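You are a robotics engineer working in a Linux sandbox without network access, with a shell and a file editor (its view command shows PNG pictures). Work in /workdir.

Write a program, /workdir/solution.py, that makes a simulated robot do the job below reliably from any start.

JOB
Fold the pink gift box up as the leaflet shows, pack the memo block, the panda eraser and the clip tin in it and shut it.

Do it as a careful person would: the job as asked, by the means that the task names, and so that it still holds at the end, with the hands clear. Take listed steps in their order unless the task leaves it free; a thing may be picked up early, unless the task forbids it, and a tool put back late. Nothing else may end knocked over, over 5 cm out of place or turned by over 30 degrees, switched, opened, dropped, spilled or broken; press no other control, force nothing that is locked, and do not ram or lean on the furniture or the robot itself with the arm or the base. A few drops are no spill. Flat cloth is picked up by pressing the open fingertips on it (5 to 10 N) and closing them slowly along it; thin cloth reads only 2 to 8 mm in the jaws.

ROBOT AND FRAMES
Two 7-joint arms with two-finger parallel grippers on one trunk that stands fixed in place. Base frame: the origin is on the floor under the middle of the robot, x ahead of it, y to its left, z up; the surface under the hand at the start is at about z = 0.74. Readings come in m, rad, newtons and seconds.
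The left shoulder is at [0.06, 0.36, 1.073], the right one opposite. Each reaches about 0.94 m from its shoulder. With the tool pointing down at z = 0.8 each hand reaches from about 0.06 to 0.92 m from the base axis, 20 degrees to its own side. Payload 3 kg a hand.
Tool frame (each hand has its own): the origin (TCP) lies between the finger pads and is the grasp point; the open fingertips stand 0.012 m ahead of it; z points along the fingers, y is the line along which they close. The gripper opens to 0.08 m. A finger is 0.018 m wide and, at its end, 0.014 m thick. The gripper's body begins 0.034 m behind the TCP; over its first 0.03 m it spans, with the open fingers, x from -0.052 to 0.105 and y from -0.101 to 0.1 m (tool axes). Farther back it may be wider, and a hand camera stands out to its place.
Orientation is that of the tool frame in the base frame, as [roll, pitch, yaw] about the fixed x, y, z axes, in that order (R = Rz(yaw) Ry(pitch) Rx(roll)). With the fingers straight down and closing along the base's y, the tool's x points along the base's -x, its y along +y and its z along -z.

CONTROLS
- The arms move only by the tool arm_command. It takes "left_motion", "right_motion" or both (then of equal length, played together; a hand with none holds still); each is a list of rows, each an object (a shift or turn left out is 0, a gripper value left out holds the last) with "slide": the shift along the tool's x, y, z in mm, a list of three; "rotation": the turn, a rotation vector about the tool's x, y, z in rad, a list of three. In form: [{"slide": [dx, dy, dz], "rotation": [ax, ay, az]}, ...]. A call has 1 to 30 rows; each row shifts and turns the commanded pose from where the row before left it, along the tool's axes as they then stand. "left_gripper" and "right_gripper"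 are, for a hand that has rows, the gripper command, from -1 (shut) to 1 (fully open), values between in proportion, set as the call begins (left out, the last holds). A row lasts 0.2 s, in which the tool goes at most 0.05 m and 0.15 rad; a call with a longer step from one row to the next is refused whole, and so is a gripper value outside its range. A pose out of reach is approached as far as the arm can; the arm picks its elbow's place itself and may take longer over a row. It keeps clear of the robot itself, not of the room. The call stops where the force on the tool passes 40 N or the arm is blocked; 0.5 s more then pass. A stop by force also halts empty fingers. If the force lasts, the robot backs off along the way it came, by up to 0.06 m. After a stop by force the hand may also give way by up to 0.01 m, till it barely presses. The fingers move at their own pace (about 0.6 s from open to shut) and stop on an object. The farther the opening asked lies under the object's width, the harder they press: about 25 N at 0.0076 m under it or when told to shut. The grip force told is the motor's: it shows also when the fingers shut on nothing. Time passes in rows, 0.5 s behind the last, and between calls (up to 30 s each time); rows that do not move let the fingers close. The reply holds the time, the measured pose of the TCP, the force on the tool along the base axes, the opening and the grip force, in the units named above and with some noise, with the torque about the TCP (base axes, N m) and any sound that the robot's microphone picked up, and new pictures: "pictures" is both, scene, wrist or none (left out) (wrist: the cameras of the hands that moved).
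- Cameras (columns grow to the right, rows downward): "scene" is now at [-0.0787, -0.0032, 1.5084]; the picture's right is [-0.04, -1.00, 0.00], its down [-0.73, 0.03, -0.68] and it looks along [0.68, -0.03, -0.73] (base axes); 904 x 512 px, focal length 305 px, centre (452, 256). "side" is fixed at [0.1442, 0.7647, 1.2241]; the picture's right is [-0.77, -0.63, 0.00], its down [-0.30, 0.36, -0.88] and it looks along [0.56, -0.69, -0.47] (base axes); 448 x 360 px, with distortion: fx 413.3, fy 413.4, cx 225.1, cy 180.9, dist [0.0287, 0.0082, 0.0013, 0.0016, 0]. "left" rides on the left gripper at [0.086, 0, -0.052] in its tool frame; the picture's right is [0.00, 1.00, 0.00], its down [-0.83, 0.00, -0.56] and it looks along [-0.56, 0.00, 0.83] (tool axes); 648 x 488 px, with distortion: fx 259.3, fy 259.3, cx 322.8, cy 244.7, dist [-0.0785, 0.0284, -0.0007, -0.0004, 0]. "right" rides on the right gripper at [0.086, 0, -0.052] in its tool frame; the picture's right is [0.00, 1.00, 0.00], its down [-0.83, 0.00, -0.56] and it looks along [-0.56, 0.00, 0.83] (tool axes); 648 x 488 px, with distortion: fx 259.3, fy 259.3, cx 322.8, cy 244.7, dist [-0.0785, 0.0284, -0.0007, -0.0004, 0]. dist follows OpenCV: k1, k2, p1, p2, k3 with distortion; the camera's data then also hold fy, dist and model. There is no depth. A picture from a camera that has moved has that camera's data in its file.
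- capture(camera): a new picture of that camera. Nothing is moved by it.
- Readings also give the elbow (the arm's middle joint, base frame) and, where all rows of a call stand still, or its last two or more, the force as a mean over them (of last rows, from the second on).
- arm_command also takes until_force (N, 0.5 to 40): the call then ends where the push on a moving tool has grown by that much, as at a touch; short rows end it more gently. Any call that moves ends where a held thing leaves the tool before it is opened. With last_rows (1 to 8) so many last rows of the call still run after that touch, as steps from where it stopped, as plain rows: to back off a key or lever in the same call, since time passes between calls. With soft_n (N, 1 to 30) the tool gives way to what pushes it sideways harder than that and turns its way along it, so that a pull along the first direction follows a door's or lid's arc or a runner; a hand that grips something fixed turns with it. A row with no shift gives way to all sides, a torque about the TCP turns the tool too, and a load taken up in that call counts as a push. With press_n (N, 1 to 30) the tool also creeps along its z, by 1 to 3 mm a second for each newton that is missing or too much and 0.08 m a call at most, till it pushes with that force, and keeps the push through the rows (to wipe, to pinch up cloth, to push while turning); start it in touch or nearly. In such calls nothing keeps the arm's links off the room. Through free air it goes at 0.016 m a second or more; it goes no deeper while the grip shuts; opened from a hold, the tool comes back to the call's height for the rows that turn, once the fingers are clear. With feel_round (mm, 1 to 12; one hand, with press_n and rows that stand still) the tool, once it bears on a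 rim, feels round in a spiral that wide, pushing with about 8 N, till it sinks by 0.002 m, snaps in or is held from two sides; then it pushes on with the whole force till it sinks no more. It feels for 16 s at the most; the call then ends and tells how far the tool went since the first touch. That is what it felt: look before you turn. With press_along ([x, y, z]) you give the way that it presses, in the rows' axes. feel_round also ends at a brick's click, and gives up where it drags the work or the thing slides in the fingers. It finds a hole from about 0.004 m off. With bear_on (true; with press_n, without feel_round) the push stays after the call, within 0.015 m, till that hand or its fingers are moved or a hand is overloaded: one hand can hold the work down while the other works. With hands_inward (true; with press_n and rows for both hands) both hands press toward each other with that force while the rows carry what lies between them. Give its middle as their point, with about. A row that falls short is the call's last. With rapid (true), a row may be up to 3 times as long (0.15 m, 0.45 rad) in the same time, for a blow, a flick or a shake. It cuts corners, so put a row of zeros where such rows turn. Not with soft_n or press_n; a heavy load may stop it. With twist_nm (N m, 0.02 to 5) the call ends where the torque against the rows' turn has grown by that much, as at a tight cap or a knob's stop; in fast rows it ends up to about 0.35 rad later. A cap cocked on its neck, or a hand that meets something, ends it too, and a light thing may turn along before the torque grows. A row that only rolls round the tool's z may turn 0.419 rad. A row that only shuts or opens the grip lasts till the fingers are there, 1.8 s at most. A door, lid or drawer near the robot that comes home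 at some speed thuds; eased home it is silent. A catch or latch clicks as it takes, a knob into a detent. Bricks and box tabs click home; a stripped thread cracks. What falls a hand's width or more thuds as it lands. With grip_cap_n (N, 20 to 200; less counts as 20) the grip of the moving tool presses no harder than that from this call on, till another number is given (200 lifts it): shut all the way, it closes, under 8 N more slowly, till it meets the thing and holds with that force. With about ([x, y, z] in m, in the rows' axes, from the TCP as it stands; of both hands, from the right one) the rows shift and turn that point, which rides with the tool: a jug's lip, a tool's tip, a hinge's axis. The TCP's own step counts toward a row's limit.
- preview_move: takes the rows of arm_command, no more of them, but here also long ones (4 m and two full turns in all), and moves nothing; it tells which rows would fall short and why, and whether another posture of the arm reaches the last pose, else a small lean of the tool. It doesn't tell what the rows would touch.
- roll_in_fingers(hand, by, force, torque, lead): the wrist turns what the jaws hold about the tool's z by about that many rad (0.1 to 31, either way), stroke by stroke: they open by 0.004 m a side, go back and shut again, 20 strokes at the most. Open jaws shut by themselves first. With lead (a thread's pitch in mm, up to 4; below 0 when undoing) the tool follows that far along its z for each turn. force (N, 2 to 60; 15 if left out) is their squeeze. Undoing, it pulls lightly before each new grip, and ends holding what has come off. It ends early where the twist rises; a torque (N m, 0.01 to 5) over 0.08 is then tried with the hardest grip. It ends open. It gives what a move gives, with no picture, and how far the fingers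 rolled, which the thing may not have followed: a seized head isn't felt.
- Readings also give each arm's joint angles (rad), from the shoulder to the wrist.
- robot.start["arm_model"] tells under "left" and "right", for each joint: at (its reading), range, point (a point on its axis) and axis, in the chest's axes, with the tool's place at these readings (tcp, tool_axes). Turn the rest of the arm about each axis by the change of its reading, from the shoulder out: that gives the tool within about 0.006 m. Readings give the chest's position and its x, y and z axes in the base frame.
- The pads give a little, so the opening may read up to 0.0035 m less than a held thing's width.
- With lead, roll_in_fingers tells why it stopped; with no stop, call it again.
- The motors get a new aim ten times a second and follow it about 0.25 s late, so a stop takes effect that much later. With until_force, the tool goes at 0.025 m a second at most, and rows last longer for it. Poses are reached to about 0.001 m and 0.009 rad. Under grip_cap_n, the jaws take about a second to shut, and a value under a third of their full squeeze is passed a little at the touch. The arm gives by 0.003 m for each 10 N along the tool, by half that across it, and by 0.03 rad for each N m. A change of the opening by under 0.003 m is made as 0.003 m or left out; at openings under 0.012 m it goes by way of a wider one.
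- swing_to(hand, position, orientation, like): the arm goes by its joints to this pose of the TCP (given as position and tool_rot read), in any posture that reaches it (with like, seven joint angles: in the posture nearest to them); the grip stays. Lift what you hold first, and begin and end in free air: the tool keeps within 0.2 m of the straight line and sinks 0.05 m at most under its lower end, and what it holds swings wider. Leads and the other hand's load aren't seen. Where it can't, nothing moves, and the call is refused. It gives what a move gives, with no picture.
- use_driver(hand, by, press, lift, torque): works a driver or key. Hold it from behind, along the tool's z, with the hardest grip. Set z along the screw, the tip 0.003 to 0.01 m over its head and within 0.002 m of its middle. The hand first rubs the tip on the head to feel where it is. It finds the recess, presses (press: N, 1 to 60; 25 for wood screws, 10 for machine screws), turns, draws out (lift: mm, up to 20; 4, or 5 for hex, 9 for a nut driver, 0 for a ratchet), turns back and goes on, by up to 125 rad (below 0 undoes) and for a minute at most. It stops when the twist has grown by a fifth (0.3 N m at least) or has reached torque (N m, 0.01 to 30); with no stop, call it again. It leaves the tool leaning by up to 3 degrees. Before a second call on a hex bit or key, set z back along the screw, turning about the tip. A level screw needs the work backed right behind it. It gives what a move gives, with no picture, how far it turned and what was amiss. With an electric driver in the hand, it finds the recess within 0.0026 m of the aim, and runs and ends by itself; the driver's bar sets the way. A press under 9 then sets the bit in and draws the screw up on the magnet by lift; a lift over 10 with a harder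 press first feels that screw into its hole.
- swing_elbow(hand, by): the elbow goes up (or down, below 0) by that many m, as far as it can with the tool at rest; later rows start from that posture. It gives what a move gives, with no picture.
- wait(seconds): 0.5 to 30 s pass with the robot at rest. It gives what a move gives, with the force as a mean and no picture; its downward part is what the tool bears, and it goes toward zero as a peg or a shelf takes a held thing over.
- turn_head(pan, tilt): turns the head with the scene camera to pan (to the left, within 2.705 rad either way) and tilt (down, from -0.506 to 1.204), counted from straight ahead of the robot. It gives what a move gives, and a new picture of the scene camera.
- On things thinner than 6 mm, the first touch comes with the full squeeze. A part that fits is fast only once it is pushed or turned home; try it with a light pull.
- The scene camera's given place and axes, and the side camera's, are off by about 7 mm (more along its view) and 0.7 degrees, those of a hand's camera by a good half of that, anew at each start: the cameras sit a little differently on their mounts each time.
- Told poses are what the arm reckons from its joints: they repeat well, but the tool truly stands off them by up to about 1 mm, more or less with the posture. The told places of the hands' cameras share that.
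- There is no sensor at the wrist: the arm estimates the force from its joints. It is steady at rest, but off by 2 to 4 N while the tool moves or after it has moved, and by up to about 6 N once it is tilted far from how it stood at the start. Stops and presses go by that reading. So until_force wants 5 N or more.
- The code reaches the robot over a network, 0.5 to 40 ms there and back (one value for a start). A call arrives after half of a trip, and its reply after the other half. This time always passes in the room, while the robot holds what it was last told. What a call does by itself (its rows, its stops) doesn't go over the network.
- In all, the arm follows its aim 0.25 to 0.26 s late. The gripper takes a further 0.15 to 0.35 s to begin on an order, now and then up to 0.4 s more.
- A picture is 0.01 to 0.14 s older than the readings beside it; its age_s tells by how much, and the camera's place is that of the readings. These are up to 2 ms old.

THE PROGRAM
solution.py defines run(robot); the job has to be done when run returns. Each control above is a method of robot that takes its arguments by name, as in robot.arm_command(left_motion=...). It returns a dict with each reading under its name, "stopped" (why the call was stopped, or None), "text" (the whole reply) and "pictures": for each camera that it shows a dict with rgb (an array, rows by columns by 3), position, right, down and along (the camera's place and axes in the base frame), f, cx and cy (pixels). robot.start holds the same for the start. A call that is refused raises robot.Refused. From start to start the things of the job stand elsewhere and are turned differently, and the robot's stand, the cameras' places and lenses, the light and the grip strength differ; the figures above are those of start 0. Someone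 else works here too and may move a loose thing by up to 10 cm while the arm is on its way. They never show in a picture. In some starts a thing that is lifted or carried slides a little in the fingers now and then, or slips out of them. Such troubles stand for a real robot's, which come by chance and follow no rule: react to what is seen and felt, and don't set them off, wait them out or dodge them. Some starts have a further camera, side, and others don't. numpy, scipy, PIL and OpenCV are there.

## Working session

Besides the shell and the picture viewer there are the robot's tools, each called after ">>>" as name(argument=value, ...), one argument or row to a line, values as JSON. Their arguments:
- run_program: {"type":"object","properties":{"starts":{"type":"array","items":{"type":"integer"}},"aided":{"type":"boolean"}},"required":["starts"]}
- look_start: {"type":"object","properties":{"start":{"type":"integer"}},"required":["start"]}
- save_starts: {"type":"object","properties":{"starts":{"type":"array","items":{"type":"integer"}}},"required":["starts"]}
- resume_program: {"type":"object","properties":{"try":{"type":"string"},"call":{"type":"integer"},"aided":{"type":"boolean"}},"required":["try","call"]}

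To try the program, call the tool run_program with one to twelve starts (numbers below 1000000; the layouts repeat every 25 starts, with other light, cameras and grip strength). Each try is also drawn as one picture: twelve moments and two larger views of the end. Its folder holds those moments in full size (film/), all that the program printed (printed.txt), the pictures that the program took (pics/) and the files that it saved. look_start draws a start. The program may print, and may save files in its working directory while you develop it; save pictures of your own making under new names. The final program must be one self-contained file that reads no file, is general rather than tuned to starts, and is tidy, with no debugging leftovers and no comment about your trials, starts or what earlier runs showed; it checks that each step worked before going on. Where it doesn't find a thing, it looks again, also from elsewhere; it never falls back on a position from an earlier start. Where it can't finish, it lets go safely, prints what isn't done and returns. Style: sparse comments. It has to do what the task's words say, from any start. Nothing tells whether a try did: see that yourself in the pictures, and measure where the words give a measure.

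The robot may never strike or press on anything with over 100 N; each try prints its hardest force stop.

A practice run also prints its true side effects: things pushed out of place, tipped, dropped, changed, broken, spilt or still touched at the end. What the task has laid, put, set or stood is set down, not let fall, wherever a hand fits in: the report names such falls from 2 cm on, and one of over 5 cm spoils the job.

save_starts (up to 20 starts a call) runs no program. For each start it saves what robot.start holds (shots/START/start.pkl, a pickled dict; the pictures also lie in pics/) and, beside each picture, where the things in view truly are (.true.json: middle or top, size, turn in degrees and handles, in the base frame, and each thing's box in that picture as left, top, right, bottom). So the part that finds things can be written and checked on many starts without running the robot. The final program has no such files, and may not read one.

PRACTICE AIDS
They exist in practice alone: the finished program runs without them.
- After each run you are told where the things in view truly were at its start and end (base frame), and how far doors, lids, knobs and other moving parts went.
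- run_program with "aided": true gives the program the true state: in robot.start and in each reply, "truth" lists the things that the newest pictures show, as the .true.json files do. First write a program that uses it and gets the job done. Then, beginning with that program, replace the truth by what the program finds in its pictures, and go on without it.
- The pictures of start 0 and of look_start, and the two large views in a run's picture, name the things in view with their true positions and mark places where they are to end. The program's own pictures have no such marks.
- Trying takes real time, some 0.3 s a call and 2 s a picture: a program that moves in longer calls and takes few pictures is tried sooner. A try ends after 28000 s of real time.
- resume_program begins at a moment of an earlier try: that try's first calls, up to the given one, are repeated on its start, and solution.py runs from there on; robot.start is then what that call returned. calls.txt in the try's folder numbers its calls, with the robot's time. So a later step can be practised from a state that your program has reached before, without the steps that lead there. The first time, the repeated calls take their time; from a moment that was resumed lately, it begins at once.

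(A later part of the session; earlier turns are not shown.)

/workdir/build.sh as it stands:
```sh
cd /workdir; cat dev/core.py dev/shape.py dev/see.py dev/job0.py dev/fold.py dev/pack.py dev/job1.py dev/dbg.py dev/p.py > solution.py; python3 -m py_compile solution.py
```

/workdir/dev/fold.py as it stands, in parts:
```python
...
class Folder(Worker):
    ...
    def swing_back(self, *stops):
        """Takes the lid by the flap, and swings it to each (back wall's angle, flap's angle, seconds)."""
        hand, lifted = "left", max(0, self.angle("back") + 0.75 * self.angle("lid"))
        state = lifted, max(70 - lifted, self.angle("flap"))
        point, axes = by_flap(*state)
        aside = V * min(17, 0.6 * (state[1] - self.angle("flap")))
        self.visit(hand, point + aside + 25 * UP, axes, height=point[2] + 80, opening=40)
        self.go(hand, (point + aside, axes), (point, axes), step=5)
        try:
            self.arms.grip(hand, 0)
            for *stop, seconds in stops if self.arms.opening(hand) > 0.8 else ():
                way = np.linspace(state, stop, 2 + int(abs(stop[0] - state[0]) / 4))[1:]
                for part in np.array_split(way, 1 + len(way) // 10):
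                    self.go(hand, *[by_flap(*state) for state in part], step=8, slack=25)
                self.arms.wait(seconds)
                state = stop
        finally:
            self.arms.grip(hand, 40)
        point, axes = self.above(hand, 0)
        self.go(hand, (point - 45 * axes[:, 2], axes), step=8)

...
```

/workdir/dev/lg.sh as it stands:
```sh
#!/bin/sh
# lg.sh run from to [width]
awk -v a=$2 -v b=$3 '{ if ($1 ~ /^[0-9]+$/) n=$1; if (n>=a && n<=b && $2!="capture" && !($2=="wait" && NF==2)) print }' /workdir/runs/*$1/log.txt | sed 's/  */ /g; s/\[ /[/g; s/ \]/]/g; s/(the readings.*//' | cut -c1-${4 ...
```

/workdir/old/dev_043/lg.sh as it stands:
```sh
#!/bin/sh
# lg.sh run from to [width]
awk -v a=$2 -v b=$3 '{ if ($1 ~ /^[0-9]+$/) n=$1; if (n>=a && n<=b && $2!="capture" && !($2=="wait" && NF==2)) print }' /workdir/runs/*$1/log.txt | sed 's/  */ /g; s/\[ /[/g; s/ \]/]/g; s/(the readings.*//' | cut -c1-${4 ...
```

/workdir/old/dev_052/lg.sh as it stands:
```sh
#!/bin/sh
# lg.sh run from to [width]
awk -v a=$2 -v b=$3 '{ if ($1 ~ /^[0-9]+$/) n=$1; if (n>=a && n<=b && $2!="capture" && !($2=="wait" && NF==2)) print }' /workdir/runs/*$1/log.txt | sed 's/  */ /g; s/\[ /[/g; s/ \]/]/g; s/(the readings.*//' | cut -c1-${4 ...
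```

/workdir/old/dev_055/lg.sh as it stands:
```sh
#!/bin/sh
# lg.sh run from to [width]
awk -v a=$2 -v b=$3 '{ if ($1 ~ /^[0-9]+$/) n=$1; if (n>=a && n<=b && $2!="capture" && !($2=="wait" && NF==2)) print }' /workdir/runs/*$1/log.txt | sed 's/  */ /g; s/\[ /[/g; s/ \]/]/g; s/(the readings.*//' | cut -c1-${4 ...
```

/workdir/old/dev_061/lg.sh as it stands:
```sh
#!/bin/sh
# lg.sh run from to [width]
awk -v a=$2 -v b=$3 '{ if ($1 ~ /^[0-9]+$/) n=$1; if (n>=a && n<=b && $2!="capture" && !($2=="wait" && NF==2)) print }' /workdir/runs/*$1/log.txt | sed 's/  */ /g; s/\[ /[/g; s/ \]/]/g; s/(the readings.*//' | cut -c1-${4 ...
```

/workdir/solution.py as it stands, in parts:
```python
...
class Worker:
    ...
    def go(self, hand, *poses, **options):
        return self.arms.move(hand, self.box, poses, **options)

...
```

```bash
cd /workdir; sh dev/lg.sh 068_start87 285 312 200; echo ------; sh dev/lg.sh 068_start95 290 310 200
```

```text
286 l [0.7 314.5 43.9] F [0 0 0] w0 |o27 [-1 0 2] 0 lf=60 
287 l [1.1 279.7 201.1] F [1 0 -1] w80 |o26 [-1 0 2] 0 lf=40 
FIT v28 left good 109 0.74 at [567.3 138.9] -0.0 doubt [0.6 0.3 0.1] err [1.6 -1.5] 0.4 flap=38(39.6)
290 l [0.5 239.7 301.1] F [0 1 0] w80 |o26 [-1 1 2] 0 
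291 r [-3.8 166.4 24.8] e[-1.9 -2.2 7.3] F [0 -1 0] w30 |o1 [-2 1 2] 0 
292 r [0.7 -85.8 121.] F [1 0 1] w60 |o4 [-2 1 2] 0 
293 r [0.6 -85.1 73.4] F [2 0 2] w60 |o3 [-2 1 2] 0 
294 r [0.4 -85.2 73.4] F [3 0 2] w60 |o3 [-2 1 2] 0 
295 r [0.3 -85.2 64.1] e[0.3 0.8 5.4] F [2 -1 3] w60 |o3 [-2 1 2] 0 TOUCH
296 r [0.7 -84.9 63.8] F [-2 -3 18] w59 |o3 [-1 1 2] 0 
297 l [1. 239.8 300.5] F [0 0 3] w80 |o18 [-1 1 2] 0 
FIT v29 left good 199 0.77 at [566.6 137.9] 0.0 doubt [0.4 0.3 0.1] err [1. -2.5] 0.3 
300 l [0.9 309.5 53.3] F [0 1 2] w40 |o19 [-1 2 2] -0 
301 l [0.7 292.4 28.3] F [-1 1 -1] w40 |o18 [-1 2 1] -0 lf=43 
HARD at call 302
302 l [0.9 291.9 28.3] F [-2 2 2] w3/27N |o4 [-1 3 1] -0 lf=65 l=3 stopped in row 2 (right hand): the force on the tool passed its limit at 40 N 
303 l [1.1 291.3 29.6] F [-1 2 0] w40 |o4 [-1 3 1] -0 lf=40 l=1 
RETREAT Stuck('stopped in row 2 (right hand): the force on the tool passed its limit at 40 N (the call 303
304 l [0.3 291.1 150.3] F [-1 -1 -1] w40 |o4 [-1 9 1] -0 lf=39 l=0 
305 r [2.1 -84.5 87.7] e[0.8 -0.6 23.9] F [3 0 2] w60 |o1 [-1 9 1] -0 
306 r [1.7 -84.6 149.2] F [1 -1 0] w60 |o1 [-1 9 1] -0 
307 l [0.3 291. 150.3] F [0 -1 0] w40 |o2 [-1 9 1] -0 
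308 r [1.6 -84.4 149.2] F [1 -1 0] w60 |o1 [-1 9 1] -0 
309 l [-0.5 238.7 300.5] F [1 2 0] w80 |o2 [-1 9 1] -0 
FIT v30 left good 195 0.75 at [567.3 145.2] 0.1 doubt [0.4 0.3 0.1] err [0.9 -1.7] 0.3 back=1(0.0) lid=-0(None) flap=37(39.4)
312 l [-0.8 239.4 300.7] F [0 -1 -1] w80 |o2 [-1 2 1] -0 
------
FIT v29 left good 112 0.77 at [563.4 119.7] 0.4 doubt [0.6 0.3 0.1] err [-0.2 0.2] 0.0 flap=38(39.3)
291 l [0.1 240.9 300.1] F [2 -1 0] w80 |o27 [1 0 2] -0 
292 r [-2. 165. 23.8] e[-1.9 -1.4 7.1] F [-1 -1 -1] w30 |o3 [0 -1 2] -0 
293 r [0.1 -86.6 119.7] F [-2 -2 -1] w60 |o2 [0 -1 2] -0 
294 swing_elbow 
295 r [-0. -85.6 71.9] F [-3 -1 0] w60 |o2 [0 -1 2] -0 
296 r [0.1 -85.7 72.1] F [-3 -1 0] w60 |o2 [0 -1 2] -0 
297 r [-0.3 -85.6 64.3] e[-0.3 0.4 5.6] F [-2 -3 0] w60 |o2 [1 -1 2] -0 TOUCH
298 r [-0. -85.4 64.1] F [-6 -4 18] w60 |o2 [1 -1 1] -0 
299 l [-0.1 239.8 300.1] F [2 -1 0] w80 |o19 [1 -1 1] -0 
FIT v30 left good 200 0.78 at [563. 118.9] 0.4 doubt [0.4 0.3 0.1] err [-0.6 -0.5] 0.1 
302 l [-0.1 310.2 54.] F [1 -1 1] w40 |o21 [1 0 2] -0 
303 l [-0.2 292.5 28.4] F [2 0 0] w40 |o19 [1 0 1] -0 lf=42 
HARD at call 304
304 l [-0.2 291.9 28.3] F [2 0 1] w3/22N |o4 [2 2 1] 1 lf=66 l=3 stopped in row 1 (right hand): the force on the tool passed its limit at 40 N 
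305 l [-0.2 291.9 28.3] F [2 -1 0] w40 |o3 [2 2 1] -0 lf=40 l=1 
RETREAT Stuck('stopped in row 1 (right hand): the force on the tool passed its limit at 40 N (the call 305
306 l [-0.1 291.3 150.3] F [0 -1 0] w40 |o3 [2 5 2] 1 lf=39 l=0 
307 r [1. -84.5 87.1] e[0.8 0.1 23.] F [-3 -2 -1] w60 |o1 [2 5 2] 1 
308 r [1.3 -85. 150.2] F [-2 -4 0] w60 |o1 [2 5 2] 1 
309 l [-0. 291.1 150.5] F [0 -1 0] w40 |o4 [2 5 2] 1 
310 r [1.2 -84.9 150.] F [-2 -4 0] w60 |o1 [2 5 2] 1 
```

```bash
cd /workdir; sh dev/lg.sh 068_start85 362 386 200; echo ------; sh dev/lg.sh 068_start94 300 320 200; echo -----; sh dev/lg.sh 068_start94 376 394 200
```

```text
362 l [-0.4 280.5 200.7] F [2 -1 -1] w80 |o26 [1 -1 8] -0 4 
FIT v35 left good 111 0.80 at [605.3 90.] 0.6 doubt [0.8 0.5 0.2] err [-0.4 -0.1] -0.0 far wing=89(88.8) near wing=89(87.7) flap=47(51.2)
365 l [-0.8 239.9 300.7] F [1 -1 -1] w80 |o25 [1 0 8] 0 4 
366 r [-2.8 163.1 22.5] e[-0.5 -0.9 5.7] F [1 1 -1] w30 |o3 [0 -2 2] 0 l=-1 
367 r [-0.3 -85.2 120.7] F [3 1 -1] w60 |o2 [0 -2 1] 0 bw=4 
368 r [0.4 -85.3 73.8] F [1 1 2] w60 |o1 [0 -2 1] 0 
369 r [0.4 -85.5 73.9] F [1 1 1] w60 |o2 [0 -2 1] 0 
370 r [-0.1 -85.8 65.4] e[-0.1 0.2 6.7] F [0 1 0] w60 |o1 [0 -2 1] 0 TOUCH
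371 r [0.3 -85.6 65.] F [-4 0 18] w60 |o1 [1 -2 1] 0 
372 l [-0.8 240.4 300.6] F [1 -1 0] w80 |o19 [1 -2 1] 0 
FIT v36 left good 195 0.79 at [605.1 88.1] 1.1 doubt [0.5 0.6 0.1] err [-0.5 -0.1] -0.1 back=5(4.4) lid=0(None)
375 l [-0.7 302.7 71.1] F [0 -1 -1] w40 |o19 [1 0 1] -0 
376 l [-0.8 292.9 45.9] F [1 1 -2] w40 |o18 [1 0 1] -0 
HARD at call 377
377 l [-0.9 292.5 45.6] F [0 -2 -1] w3/29N |o1 [2 2 2] -0 lf=64 stopped in row 1 (right hand): the force on the tool passed its limit at 40 N 
378 l [-0.9 292.5 45.6] F [0 -2 -2] w40 |o1 [2 2 1] -0 lf=51 
RETREAT Stuck('stopped in row 1 (right hand): the force on the tool passed its limit at 40 N (the call 378
379 l [-0.7 292.3 149.5] F [1 -1 -4] w40 |o1 [2 2 1] -0 
380 r [0.2 -83.9 88.4] e[0.5 -0.2 23.4] F [1 1 1] w60 |o3 [2 2 1] -0 
381 r [-0.4 -84. 150.3] F [0 -1 -1] w60 |o3 [2 2 1] -0 
382 l [-0.6 292.4 149.9] F [1 -2 -3] w40 |o1 [2 2 1] -0 
383 r [-0.3 -84. 150.1] F [0 -1 -1] w60 |o3 [2 2 1] -0 
384 l [0.9 239.3 299.7] F [2 0 -2] w80 |o1 [2 2 1] -0 bw=7 
FIT v37 left good 201 0.81 at [606.3 90.] 1.2 doubt [0.5 0.6 0.1] err [-0.3 -0.2] 0.0 back=9(7.3) lid=-2(None) flap=49(51.4)
------
300 l [-1.3 239.3 300.2] F [2 0 -1] w80 |o26 [1 0 2] 0 
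301 r [-0.9 165. 25.3] e[-0.9 -1. 8.2] F [2 0 0] w30 |o1 [1 -1 2] 0 
302 r [0.2 -86.8 119.6] F [2 0 -1] w60 |o2 [1 -1 2] 0 
303 swing_elbow 
304 r [-0. -85.7 71.9] F [2 -1 -3] w60 |o2 [1 -1 2] 0 
305 r [-0.1 -85.8 72.1] F [2 -1 -3] w60 |o2 [1 -1 2] 0 
306 r [0.3 -86.1 64.] e[0.3 -0.1 5.3] F [2 1 -1] w60 |o2 [1 -1 2] 0 TOUCH
307 r [0.4 -85.9 63.8] F [-2 -2 17] w60 |o2 [1 0 1] 0 
308 l [-0.5 240.1 300.2] F [0 2 -1] w80 |o20 [1 0 1] 0 
FIT v31 left good 199 0.79 at [564.3 82.1] -0.0 doubt [0.4 0.3 0.1] err [-0.9 -0.7] -0.0 
311 l [0.5 310.4 53.1] F [0 0 0] w40 |o16 [1 1 2] 0 
312 l [-0.7 293.7 28.3] F [2 3 0] w40 |o18 [1 1 1] 0 lf=40 
HARD at call 313
313 l [-0.6 293.3 28.3] F [2 2 0] w3/33N |o2 [1 4 1] 0 lf=66 l=3 stopped in row 1 (right hand): the force on the tool passed its limit at 40 N 
314 l [-0.6 293.3 28.3] F [2 1 -1] w40 |o2 [1 3 1] 0 lf=40 l=1 
RETREAT Stuck('stopped in row 1 (right hand): the force on the tool passed its limit at 40 N (the call 314
315 l [-0.2 292.8 150.4] F [2 0 -2] w40 |o2 [1 5 2] 0 lf=39 l=0 rbe=91 
316 r [0.9 -85.1 87.3] e[0.6 0.1 23.5] F [2 -1 -1] w60 |o2 [1 5 2] 0 
317 r [0.9 -85.9 150.2] F [2 -1 -1] w60 |o1 [1 5 2] 0 
318 l [0. 292.8 150.2] F [1 0 -1] w40 |o2 [1 5 2] 0 
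319 r [0.9 -85.9 150.2] F [1 -1 -1] w60 |o1 [1 5 2] 0 
320 l [0.3 239.4 299.3] F [3 0 0] w80 |o3 [1 5 2] 0 
-----
376 r [0.8 165.7 22.7] F [1 2 2] w30 |o3 [0 -1 2] 0 
377 r [1.4 165.9 17.6] e[1.4 0.9 8.9] F [0 0 -2] w30 |o2 [0 0 8] 0 5 l=-0 TOUCH
378 r [1.4 166.4 17.1] F [-8 -7 27] w30 |o3 [1 0 8] 0 5 bw=5 
379 l [-0.3 280.8 201.] F [2 0 -1] w80 |o29 [1 0 8] 0 5 
FIT v38 left good 118 0.83 at [564.7 81.8] -0.1 doubt [0.6 0.3 0.1] err [0. 0.4] 0.2 back=1(4.8) lid=-0(0.1)
382 l [145.5 256.3 30.6] F [3 1 1] w0/35N |o28 [0 0 8] 0 5 
383 l [145.2 255.7 20.7] F [3 1 1] w0/34N |o27 [0 0 8] 0 5 
384 l [145. 255.9 14.6] e[-0.5 0.8 4.9] F [3 1 2] w0/35N |o27 [0 0 8] 0 5 TOUCH
385 l [145.7 254.8 14.8] F [4 1 -1] w0/35N |o27 [0 0 8] 0 5 
386 l [145.8 254.8 15.1] F [4 1 -1] w0/35N |o27 [0 0 8] 0 5 
387 l [141.6 255.4 15.7] e[11.1 0.3 0.6] F [5 0 -1] w0/35N |o28 [0 0 8] 0 5 rlw=1 TOUCH
HARD at call 388
388 l [143.5 256.2 15.1] e[6.9 1.1 1.2] F [7 2 1] w9/3N |o3 [0 -1 9] 1 5 stopped in row 3 (left hand): the force on the tool passed its limit at 40 N 
RETREAT Stuck('stopped in row 3 (left hand): the force on the tool passed its limit at 40 N (the r call 388
389 l [141.9 256.1 148.5] e[-1.6 -0.1 -1.5] F [2 0 1] w0 |o4 [1 -1 9] 1 5 
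390 r [1.6 166.2 41.6] e[0.9 0.3 24.5] F [2 0 0] w30 |o3 [1 -2 1] 1 bw=6 
391 r [1.1 166.8 149.6] F [1 2 1] w30 |o3 [1 -2 1] 1 
392 l [142.2 256. 148.5] F [2 0 1] w0 |o2 [1 -2 1] 1 
393 r [1.2 166.8 149.4] F [1 2 1] w30 |o3 [1 -2 1] 1 
394 l [-1. 279.8 199.5] F [2 0 0] w80 |o2 [1 -2 1] 1 
```

```bash
cd /workdir; for r in 068_start79 068_start85 068_start87 068_start90 068_start94 068_start95; do echo == $r; sh dev/lg.sh $r 250 520 130 | grep -B1 -A1 -E "^[0-9]+ l .* w[23]/[0-9]+N" | awk '/w40/ {prev=$0; flag=1; next} flag && /w[23]\// {print prev; print $0; flag=0}' | cut -c1-110; done; sh dev/lg.sh 068_start90 296 330 140
```

```text
== 068_start79
335 l [-0.8 292.1 27.2] F [-1 0 -1] w40 |o18 [1 1 2] -0 lf=40 
336 l [-1.1 289.8 27.5] e[-1.1 -3.4 -0.3] F [-1 -4 0] w3/29N |o18 [1 2 2] -0 lf=66 l=2 
353 l [-0.3 237.3 157.6] F [-1 0 2] w40 |o18 [0 -1 1] -0 
354 l [0.2 237.7 158.4] F [-3 -1 1] w3/29N |o17 [0 -1 1] -0 lf=49 
426 l [1. 293.7 45.1] F [-1 -2 0] w40 |o18 [1 0 1] -0 
427 l [0.7 293.6 44.6] F [0 -1 1] w3/29N |o19 [3 3 1] 1 lf=64 l=2 
== 068_start85
284 l [1. 294.1 28.3] F [0 2 -1] w40 |o18 [0 1 2] -0 lf=41 
285 l [1.5 293. 28.2] F [-1 -4 -1] w3/31N |o18 [0 3 1] -0 lf=66 l=3 
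302 l [1.4 242.3 154.] F [1 -1 0] w40 |o17 [0 -1 1] -0 
303 l [0.9 242.2 154.1] F [0 -1 -1] w3/24N |o18 [0 -1 2] 1 
307 l [0.9 294.6 30.] e[0.9 1.4 2.2] F [1 -2 -1] w40 |o18 [0 0 1] -0 lf=51 
377 l [-0.9 292.5 45.6] F [0 -2 -1] w3/29N |o1 [2 2 2] -0 lf=64 stopped in row 1 (right hand): the force on th
407 l [-0.2 290.5 55.3] F [1 2 0] w40 |o18 [0 0 1] 0 
408 l [-0.1 290.5 55.7] F [0 0 -1] w3/31N |o18 [0 1 1] 0 lf=62 
== 068_start87
322 l [-1.7 292.4 28.1] e[-1.7 -0.8 0.3] F [1 2 0] w40 |o17 [-1 2 2] -0 lf=43 
323 l [-1.2 291.2 28.9] e[-1.2 -2. 1.1] F [-1 -2 -1] w3/27N |o18 [-1 3 2] -0 lf=64 l=3 
340 l [-1.4 243.1 153.3] F [2 0 2] w40 |o18 [-2 1 1] -0 
341 l [-1.5 243.5 153.1] F [1 1 3] w3/27N |o18 [-2 1 1] -0 
433 l [1.4 292.1 50.8] F [2 2 -1] w40 |o17 [-1 2 1] -0 
434 l [1.4 291.4 50.6] F [0 -2 0] w3/25N |o17 [-1 3 1] -0 lf=61 
== 068_start90
313 l [-0.9 292.8 28.4] F [-1 0 1] w40 |o18 [1 1 2] -0 lf=41 
314 l [-0.2 292.8 28.2] F [0 -2 2] w3/25N |o17 [1 2 1] -0 lf=67 l=2 
331 l [-0.7 237.7 158.1] F [0 -4 2] w40 |o19 [0 0 2] -0 
332 l [-0.6 237.7 158.1] F [0 -3 1] w3/25N |o19 [0 0 2] -0 
404 l [1.4 290.9 50.] F [-2 -2 2] w40 |o18 [1 1 1] 1 
405 l [1.6 292.7 50.5] e[1.6 0.9 -0.4] F [-2 2 4] w3/25N |o18 [1 1 1] 1 lf=64 
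== 068_start94
334 l [0. 293.5 28.3] F [2 1 1] w40 |o17 [1 0 1] 0 lf=43 
335 l [0.1 292.8 28.2] F [1 -2 0] w3/23N |o16 [1 4 2] 0 lf=65 l=3 
352 l [-0.5 243.4 153.2] F [2 0 2] w40 |o19 [1 0 1] 0 
353 l [-0.3 243.7 153.2] F [3 0 0] w3/23N |o18 [1 0 2] 0 
459 l [0.6 292.3 52.6] F [1 0 0] w40 |o18 [2 1 1] 0 
460 l [1. 291.3 52.4] F [2 -2 -1] w3/23N |o19 [1 2 2] 0 lf=61 
== 068_start95
324 l [-0.8 293. 27.7] F [1 -2 1] w40 |o19 [1 1 2] 0 lf=42 
325 l [-0.6 291.6 27.7] e[-0.6 -1.6 -0.1] F [1 -5 1] w3/24N |o17 [1 2 2] -1 lf=66 l=2 
342 l [-0.4 236.2 158.8] F [1 -1 1] w40 |o18 [1 -2 2] 0 
343 l [-0.6 237. 158.3] F [2 -1 0] w3/31N |o18 [1 -1 2] 0 lf=50 
425 l [-0. 294. 47.5] e[-0. 1.7 1.3] F [1 0 0] w40 |o18 [1 0 1] 1 
426 l [0.4 293.1 47.5] F [0 0 0] w3/28N |o20 [2 1 2] 1 lf=64 l=2 
297 l [0.1 315. 43.7] F [0 -2 0] w0/20N |o27 [0 0 2] -0 lf=59 
298 l [1.1 281. 200.2] F [0 -1 2] w80 |o28 [0 0 2] -0 lf=39 
FIT v30 left good 102 0.68 at [561.7 81.6] 0.1 doubt [0.7 0.4 0.2] err [-0.5 -0.1] -0.1 flap=38(39.1)
301 l [1.4 241. 299.6] F [2 -3 2] w80 |o27 [0 0 2] -0 
302 r [-2.6 163.8 23.6] e[-1.9 -0.9 6.8] F [2 3 -1] w30 |o3 [0 -1 2] -0 
303 r [1.2 -87.2 119.6] F [1 6 -2] w60 |o3 [0 -1 2] -0 
304 swing_elbow 
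305 r [0.8 -86.5 71.8] F [2 4 -2] w60 |o3 [0 -1 2] -0 
306 r [0.7 -86.5 71.5] F [1 6 -2] w60 |o3 [0 -1 2] -0 
307 r [0.8 -86.4 63.4] e[0.8 -0.4 4.7] F [2 4 -2] w60 |o3 [0 0 1] -0 TOUCH
308 r [1. -86.2 63.2] F [-2 2 18] w60 |o3 [0 0 1] -0 
309 l [-0.5 239.8 300.1] F [2 -3 1] w80 |o18 [0 0 1] -0 
FIT v31 left good 190 0.74 at [561.4 81.2] 0.2 doubt [0.5 0.4 0.1] err [-0.8 -0.4] -0.0 
312 l [-0.4 310.2 53.] F [0 -1 2] w40 |o19 [1 1 2] -0 
313 l [-0.9 292.8 28.4] F [-1 0 1] w40 |o18 [1 1 2] -0 lf=41 
314 l [-0.2 292.8 28.2] F [0 -2 2] w3/25N |o17 [1 2 1] -0 lf=67 l=2 
315 l [-0.4 248.2 147.] F [1 2 0] w3/25N |o17 [1 2 5] -0 2 lf=48 fw=90 rfe=91 lfe=91 l=15 
316 l [-0.3 156.4 215.1] F [0 -1 2] w3/25N |o17 [1 3 4] -0 2 lf=31 l=13 
317 l [-0.2 41. 226.6] F [0 -1 0] w3/25N |o19 [1 3 5] -0 2 lf=15 fw=90 rfe=90 lfe=90 l=9 
319 l [-0.6 139.1 211.2] F [-1 -4 3] w3/25N |o20 [1 3 2] -0 1 lf=57 l=6 
320 l [-0.4 213.4 156.6] e[-0.4 3.1 1.9] F [-1 3 9] w3/25N |o19 [1 3 1] -0 lf=95 l=5 
322 l [-0.7 212.7 156.7] e[-0.7 2.4 2.] F [0 -1 3] w40 |o18 [1 3 2] -0 lf=58 l=2 
323 l [-0.4 174.5 184.3] F [-1 2 2] w40 |o18 [1 3 2] -0 lf=55 
324 l [-0.1 239. 300.9] F [-3 -2 1] w80 |o18 [1 3 2] -0 lf=52 rbe=91 bw=39 
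FIT v32 left good 214 0.77 at [562. 83.8] 0.3 doubt [0.4 0.7 0.1] err [-0.4 -0.6] -0.0 back=39(38.9) lid=-0(None) flap=51(52.3)
DONE fold_back edge 406.0 goal [561. 80.] tray -223.25089108385913
STAGE fold_wings () call 326 t=646
327 l [-0.5 238.9 300.4] F [-3 -3 2] w80 |o18 [0 0 2] -0 
FIT v33 left good 209 0.75 at [561.8 84.4] 0.3 doubt [0.4 0.8 0.1] err [-0.6 0.] -0.1 back=40(38.9) lid=-1(None)
330 l [-0.8 237.6 182.] F [-1 -4 1] w40 |o19 [0 0 2] -0 l=-0 
```

```bash
cd /workdir; cat dev/r.sh; cat dev/dbg.py; ls runs/068_start87 | head -30; python dev/clear.py 068_start79 068_start85 068_start87 068_start90 068_start94 068_start95
```

```text
#!/bin/sh
# r.sh [state from to]
cd /workdir
if [ -n "$1" ]; then sed -i "s#^RESUME=.*#RESUME=('$1',$2,$3)#" dev/p.py; else sed -i "s#^RESUME=.*#RESUME=None#" dev/p.py; fi
sh build.sh

np.set_printoptions(precision=1,suppress=True,linewidth=200)
import pickle, time as _t
LOG=open('log.txt','w'); JNT=open('joints.txt','w')
def log(*a): print(*a,file=LOG,flush=True)
def say(*a): print(*a); log(*a)
def tname(n):
    n=n.replace('far ','right ').replace('near ','left ')
    return {'far':'right side','near':'left side','front':'front wall','back':'back wall','top':'wall top','inner':'inner wall','flap':'lid flap','right wing':'right lid wing','left wing':'left lid wing'}.get(n,n)
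class Spy:
    def __init__(s,robot):
        s.r=robot; s.start=robot.start; s.Refused=robot.Refused; s.T={}; s.last={}; s.n=0; s.hard=0; s.seen=set(); s.job=None; s.upd(robot.start); s.time=0
    def upd(s,r):
        s.now={t['name'].replace('pink gift box ',''):t for t in r.get('truth') or []}
        s.T.update(s.now); s.time=r.get('time',s.__dict__.get('time',0))
    def changed(s,n,v):
        if abs(s.last.get(n,0)-v)<0.7: return False
        s.last[n]=v; return True
    def angles(s):
        return ' '.join(''.join(w[0] for w in n.split())+'=%.0f'%t['now'] for n,t in s.now.items() if 'now' in t and s.changed(n,t['now']))
    def __getattr__(s,name):
        def call(**a):
            r=getattr(s.r,name)(**a); s.n+=1; s.upd(r)
            if 'left_joint angles' in r: print(s.n,*r['left_joint angles'],*r['right_joint angles'],file=JNT,flush=True)
            if name!='arm_command': log(s.n,name,a.get('camera',''),s.angles(),*re.findall('heard.*',r.get('text',''))); return r
            if 'passed its limit' in r['text']:
                s.hard+=1; say('HARD at call',s.n)
                if s.hard>6: raise SystemExit('hard stops')
            extra=' '.join(l for l in r['text'].split('\n') if not l.startswith(('time','chest','head pan','stops so')) and 'joints allow' not in l and 'still pressing' not in l and 'mean force' not in l and l.split(':')[0] not in s.start)
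            if 'as much as was asked' in extra: extra='TOUCH'
            elif extra in s.seen: extra=extra[:25]
            s.seen.add(extra)
            F=s.job.box; b=s.now.get('pink gift box')
            for h in HANDS:
                if h+'_motion' in a:
                    q=1000*vec(*r[h+'_position']); Q=Rotation.from_euler('xyz',r[h+'_tool_rot']).as_matrix(); p,R=s.job.arms.aim[h]; e=F.axes.T@(q-p); ea=np.degrees(Rotation.from_matrix(R.T@Q).magnitude())
                    log(s.n,h[0],F.into(q).round(1),'e%s'%e if abs(e).max()>1.5 else '','ea%.0f'%ea if ea>1.5 else '','F',(F.axes.T@vec(*r[h+'_force'])).round().astype(int),'w%.0f'%(1000*r[h+'_gripper_width'])+('/%.0fN'%r[h+'_gripper_force'] if r[h+'_gripper_force']>2 else ''),'|o%.0f'%np.linalg.norm(r[HANDS[h=='left']+'_force']),b and F.into(vec(*b['centre'])*1000).round().astype(int),b and '%.0f'%(b['yaw']-F.yaw),b and b['tilt'] or '',s.angles(),extra[:260])
            return r
        return call
    def true_frame(s):
        K={'pink gift box':(0,0),'right side':(91.5,0),'left side':(-91.5,0),'front wall':(0,-81.6),'back wall':(0,81.6)}
        g=lambda n:abs(s.now[n]['now'])<1 if n in s.now else False
        if g('back wall'): K['lid']=(0,130.6)
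        if g('back wall') and g('lid'): K['lid flap']=(0,283.6)
        if g('front wall'): K['wall top']=(0,-130.5)
        P=[(K[n],(t.get('pivot') or t['centre'])[:2]) for n,t in s.now.items() if n in K]
        if len(P)<2: return None
        a=np.array([p[0] for p in P],float); b=1000*np.array([p[1] for p in P])
        a0,b0=a.mean(0),b.mean(0); za=(a-a0)@[1,1j]; zb=(b-b0)@[1,1j]; yaw=np.degrees(np.angle((zb*za.conj()).sum()))
        return Frame(*(b0-rz(yaw)[:2,:2]@a0),740,yaw)
class DJob(Job):
    def __init__(s,robot):
        s.spy=Spy(robot); s.spy.job=s; super().__init__(s.spy); s.k=0
    def view(s,camera):
        v=super().view(camera); s.k+=1; t=s.spy.true_frame()
        pic={k:x for k,x in v.picture.items() if k!='rgb'}; pic['png']=cv2.imencode('.png',v.picture['rgb'])[1]
        pickle.dump(dict(camera=camera,pic=pic,mount=v.mount,box=(*s.box.origin,s.box.yaw),angles=s.angles,true=t and (*t.origin,t.yaw),truth=s.spy.now,call=s.spy.n,stage=getattr(s,'stage',''),mounts=s.mounts),open('v%03d.pkl'%s.k,'wb'))
        return v
    def fit(s,view,angles,loose):
        f=super().fit(view,angles,loose); loose=loose or [n for n in ('back','lid') if n in angles]; t=s.spy.true_frame()
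        log('FIT v%d'%s.k,view.camera,'good' if f.good else 'BAD',f.matched,'%.2f'%f.share,'at',f.box.origin[:2],'%.1f'%f.box.yaw,'doubt',f.doubt[:3],t and 'err %s %.1f'%(t.into(f.box.origin)[:2],f.box.yaw-t.yaw),' '.join('%s=%.0f(%s)'%(n,f.angles[n],s.spy.now.get(tname(n),{}).get('now')) for n in loose))
        return f
    def sight(s,view,name,around,span):
        p=super().sight(view,name,around,span); t=s.spy.now.get(name)
        log('ITEM v%d'%s.k,name,p and p.origin[:2],t and 'true %s z%.0f tilt %s'%(vec(*t['centre'][:2])*1000,t['centre'][2]*1000,t['tilt']),p and t and 'dyaw %.0f'%((p.yaw-t['yaw']+45)%90-45)); return p
    def calibrate(s):
        super().calibrate(); t=s.spy.true_frame()
        log('CAL',s.mounts['left'].round(2).tolist(),s.mounts['right'].round(2).tolist(),t and 'err %s %.1f'%(t.into(s.box.origin)[:2],s.box.yaw-t.yaw))
    def do(s,name,*a):
        s.stage=name; log('STAGE',name,a,'call',s.spy.n,'t=%.0f'%s.spy.time); getattr(s,name)(*a); log('DONE',name,'edge',s.edge,'goal',s.goal.origin[:2],'tray',s.tray_reach())
        pickle.dump(dict(box=(*s.box.origin,s.box.yaw),angles=s.angles,mounts=s.mounts,edge=s.edge,tray=s.tray and (*s.tray.origin,s.tray.yaw),goal=s.goal and (*s.goal.origin,s.goal.yaw),bearing=s.arms.bearing,items={k:(*p.origin,p.yaw) for k,p in s.items.items()}),open('state%03d.pkl'%s.spy.n,'wb'))
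    def retreat(s):
        import sys
        say('RETREAT',repr(sys.exc_info()[1])[:90],'call',s.spy.n); super().retreat()
    def restore(s,path):
        d=pickle.load(open(path,'rb')); s.box=Frame(*d['box']); s.angles=d['angles']; s.mounts=d['mounts']; s.edge=d['edge']; s.tray=Frame(*d['tray']); s.goal=Frame(*d['goal'])
        s.arms.bearing=set(d['bearing']); s.items={k:Frame(*p) for k,p in d['items'].items()}; s.spy.n=int(path[-7:-4])
calls.txt
film
film.png
joints.txt
log.txt
pics
printed.txt
solution.py
state049.pkl
state115.pkl
state148.pkl
state170.pkl
state209.pkl
state249.pkl
state335.pkl
state446.pkl
state519.pkl
state573.pkl
v001.pkl
v002.pkl
v003.pkl
v004.pkl
v005.pkl
v006.pkl
v007.pkl
v008.pkl
v009.pkl
v010.pkl
v011.pkl
v012.pkl
068_start79 fold_side 20 fore/wrist @113 | fold_ears 49 fore/wrist @184 | fold_ears 42 fore/fore @196 | raise_fro 23 fore/hand @236 | roll_fron 43 fore/hand @278 | fold_back 29 fore/wrist @313 | fold_wing 26 fore/wrist @389 | shut 54 hand/hand @534
068_start85 fold_side 51 fore/wrist @79 | fold_ears 48 fore/fore @144 | raise_fro 23 hand/hand @185 | fold_back 36 fore/fore @243 | fold_wing 14 fore/fore @348 | shut 53 hand/hand @514
068_start87 fold_side 27 fore/wrist @80 | fold_ears 53 fore/wrist @150 | raise_fro 24 hand/hand @190 | roll_fron 56 fore/hand @246 | fold_back 34 fore/wrist @279 | fold_wing 19 fore/fore @398 | pack_all 52 fore/wrist @487 | shut 49 hand/hand @551
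068_start90 fold_side 46 fore/wrist @86 | fold_ears 46 fore/fore @173 | raise_fro 21 hand/hand @214 | fold_back 34 fore/fore @271 | fold_wing 31 fore/fore @374 | shut 50 hand/hand @528
068_start94 fold_side 45 fore/wrist @89 | fold_ears 48 fore/fore @172 | raise_fro 23 hand/hand @212 | fold_back 39 fore/fore @270 | fold_wing 26 fore/fore @434 | shut 57 hand/hand @575
068_start95 fold_side 32 fore/wrist @77 | fold_ears 47 fore/fore @163 | raise_fro 24 hand/hand @204 | fold_back 40 fore/fore @261 | fold_wing 23 fore/fore @395 | shut 55 hand/hand @542
```

```bash
cd /workdir; cp -r dev old/dev_068; python - <<'E'
p='dev/fold.py'; s=open(p).read()
old="        self.go(hand, (point + aside, axes), (point, axes), step=5)\n"
new="        self.go(hand, (point + aside, axes), (point - aside / 5, axes), step=5)      # the lid rises as the jaws bend the flap\n"
assert old in s
open(p,'w').write(s.replace(old,new))
E
sh dev/r.sh; wc -l solution.py
```

```text
1467 solution.py
```

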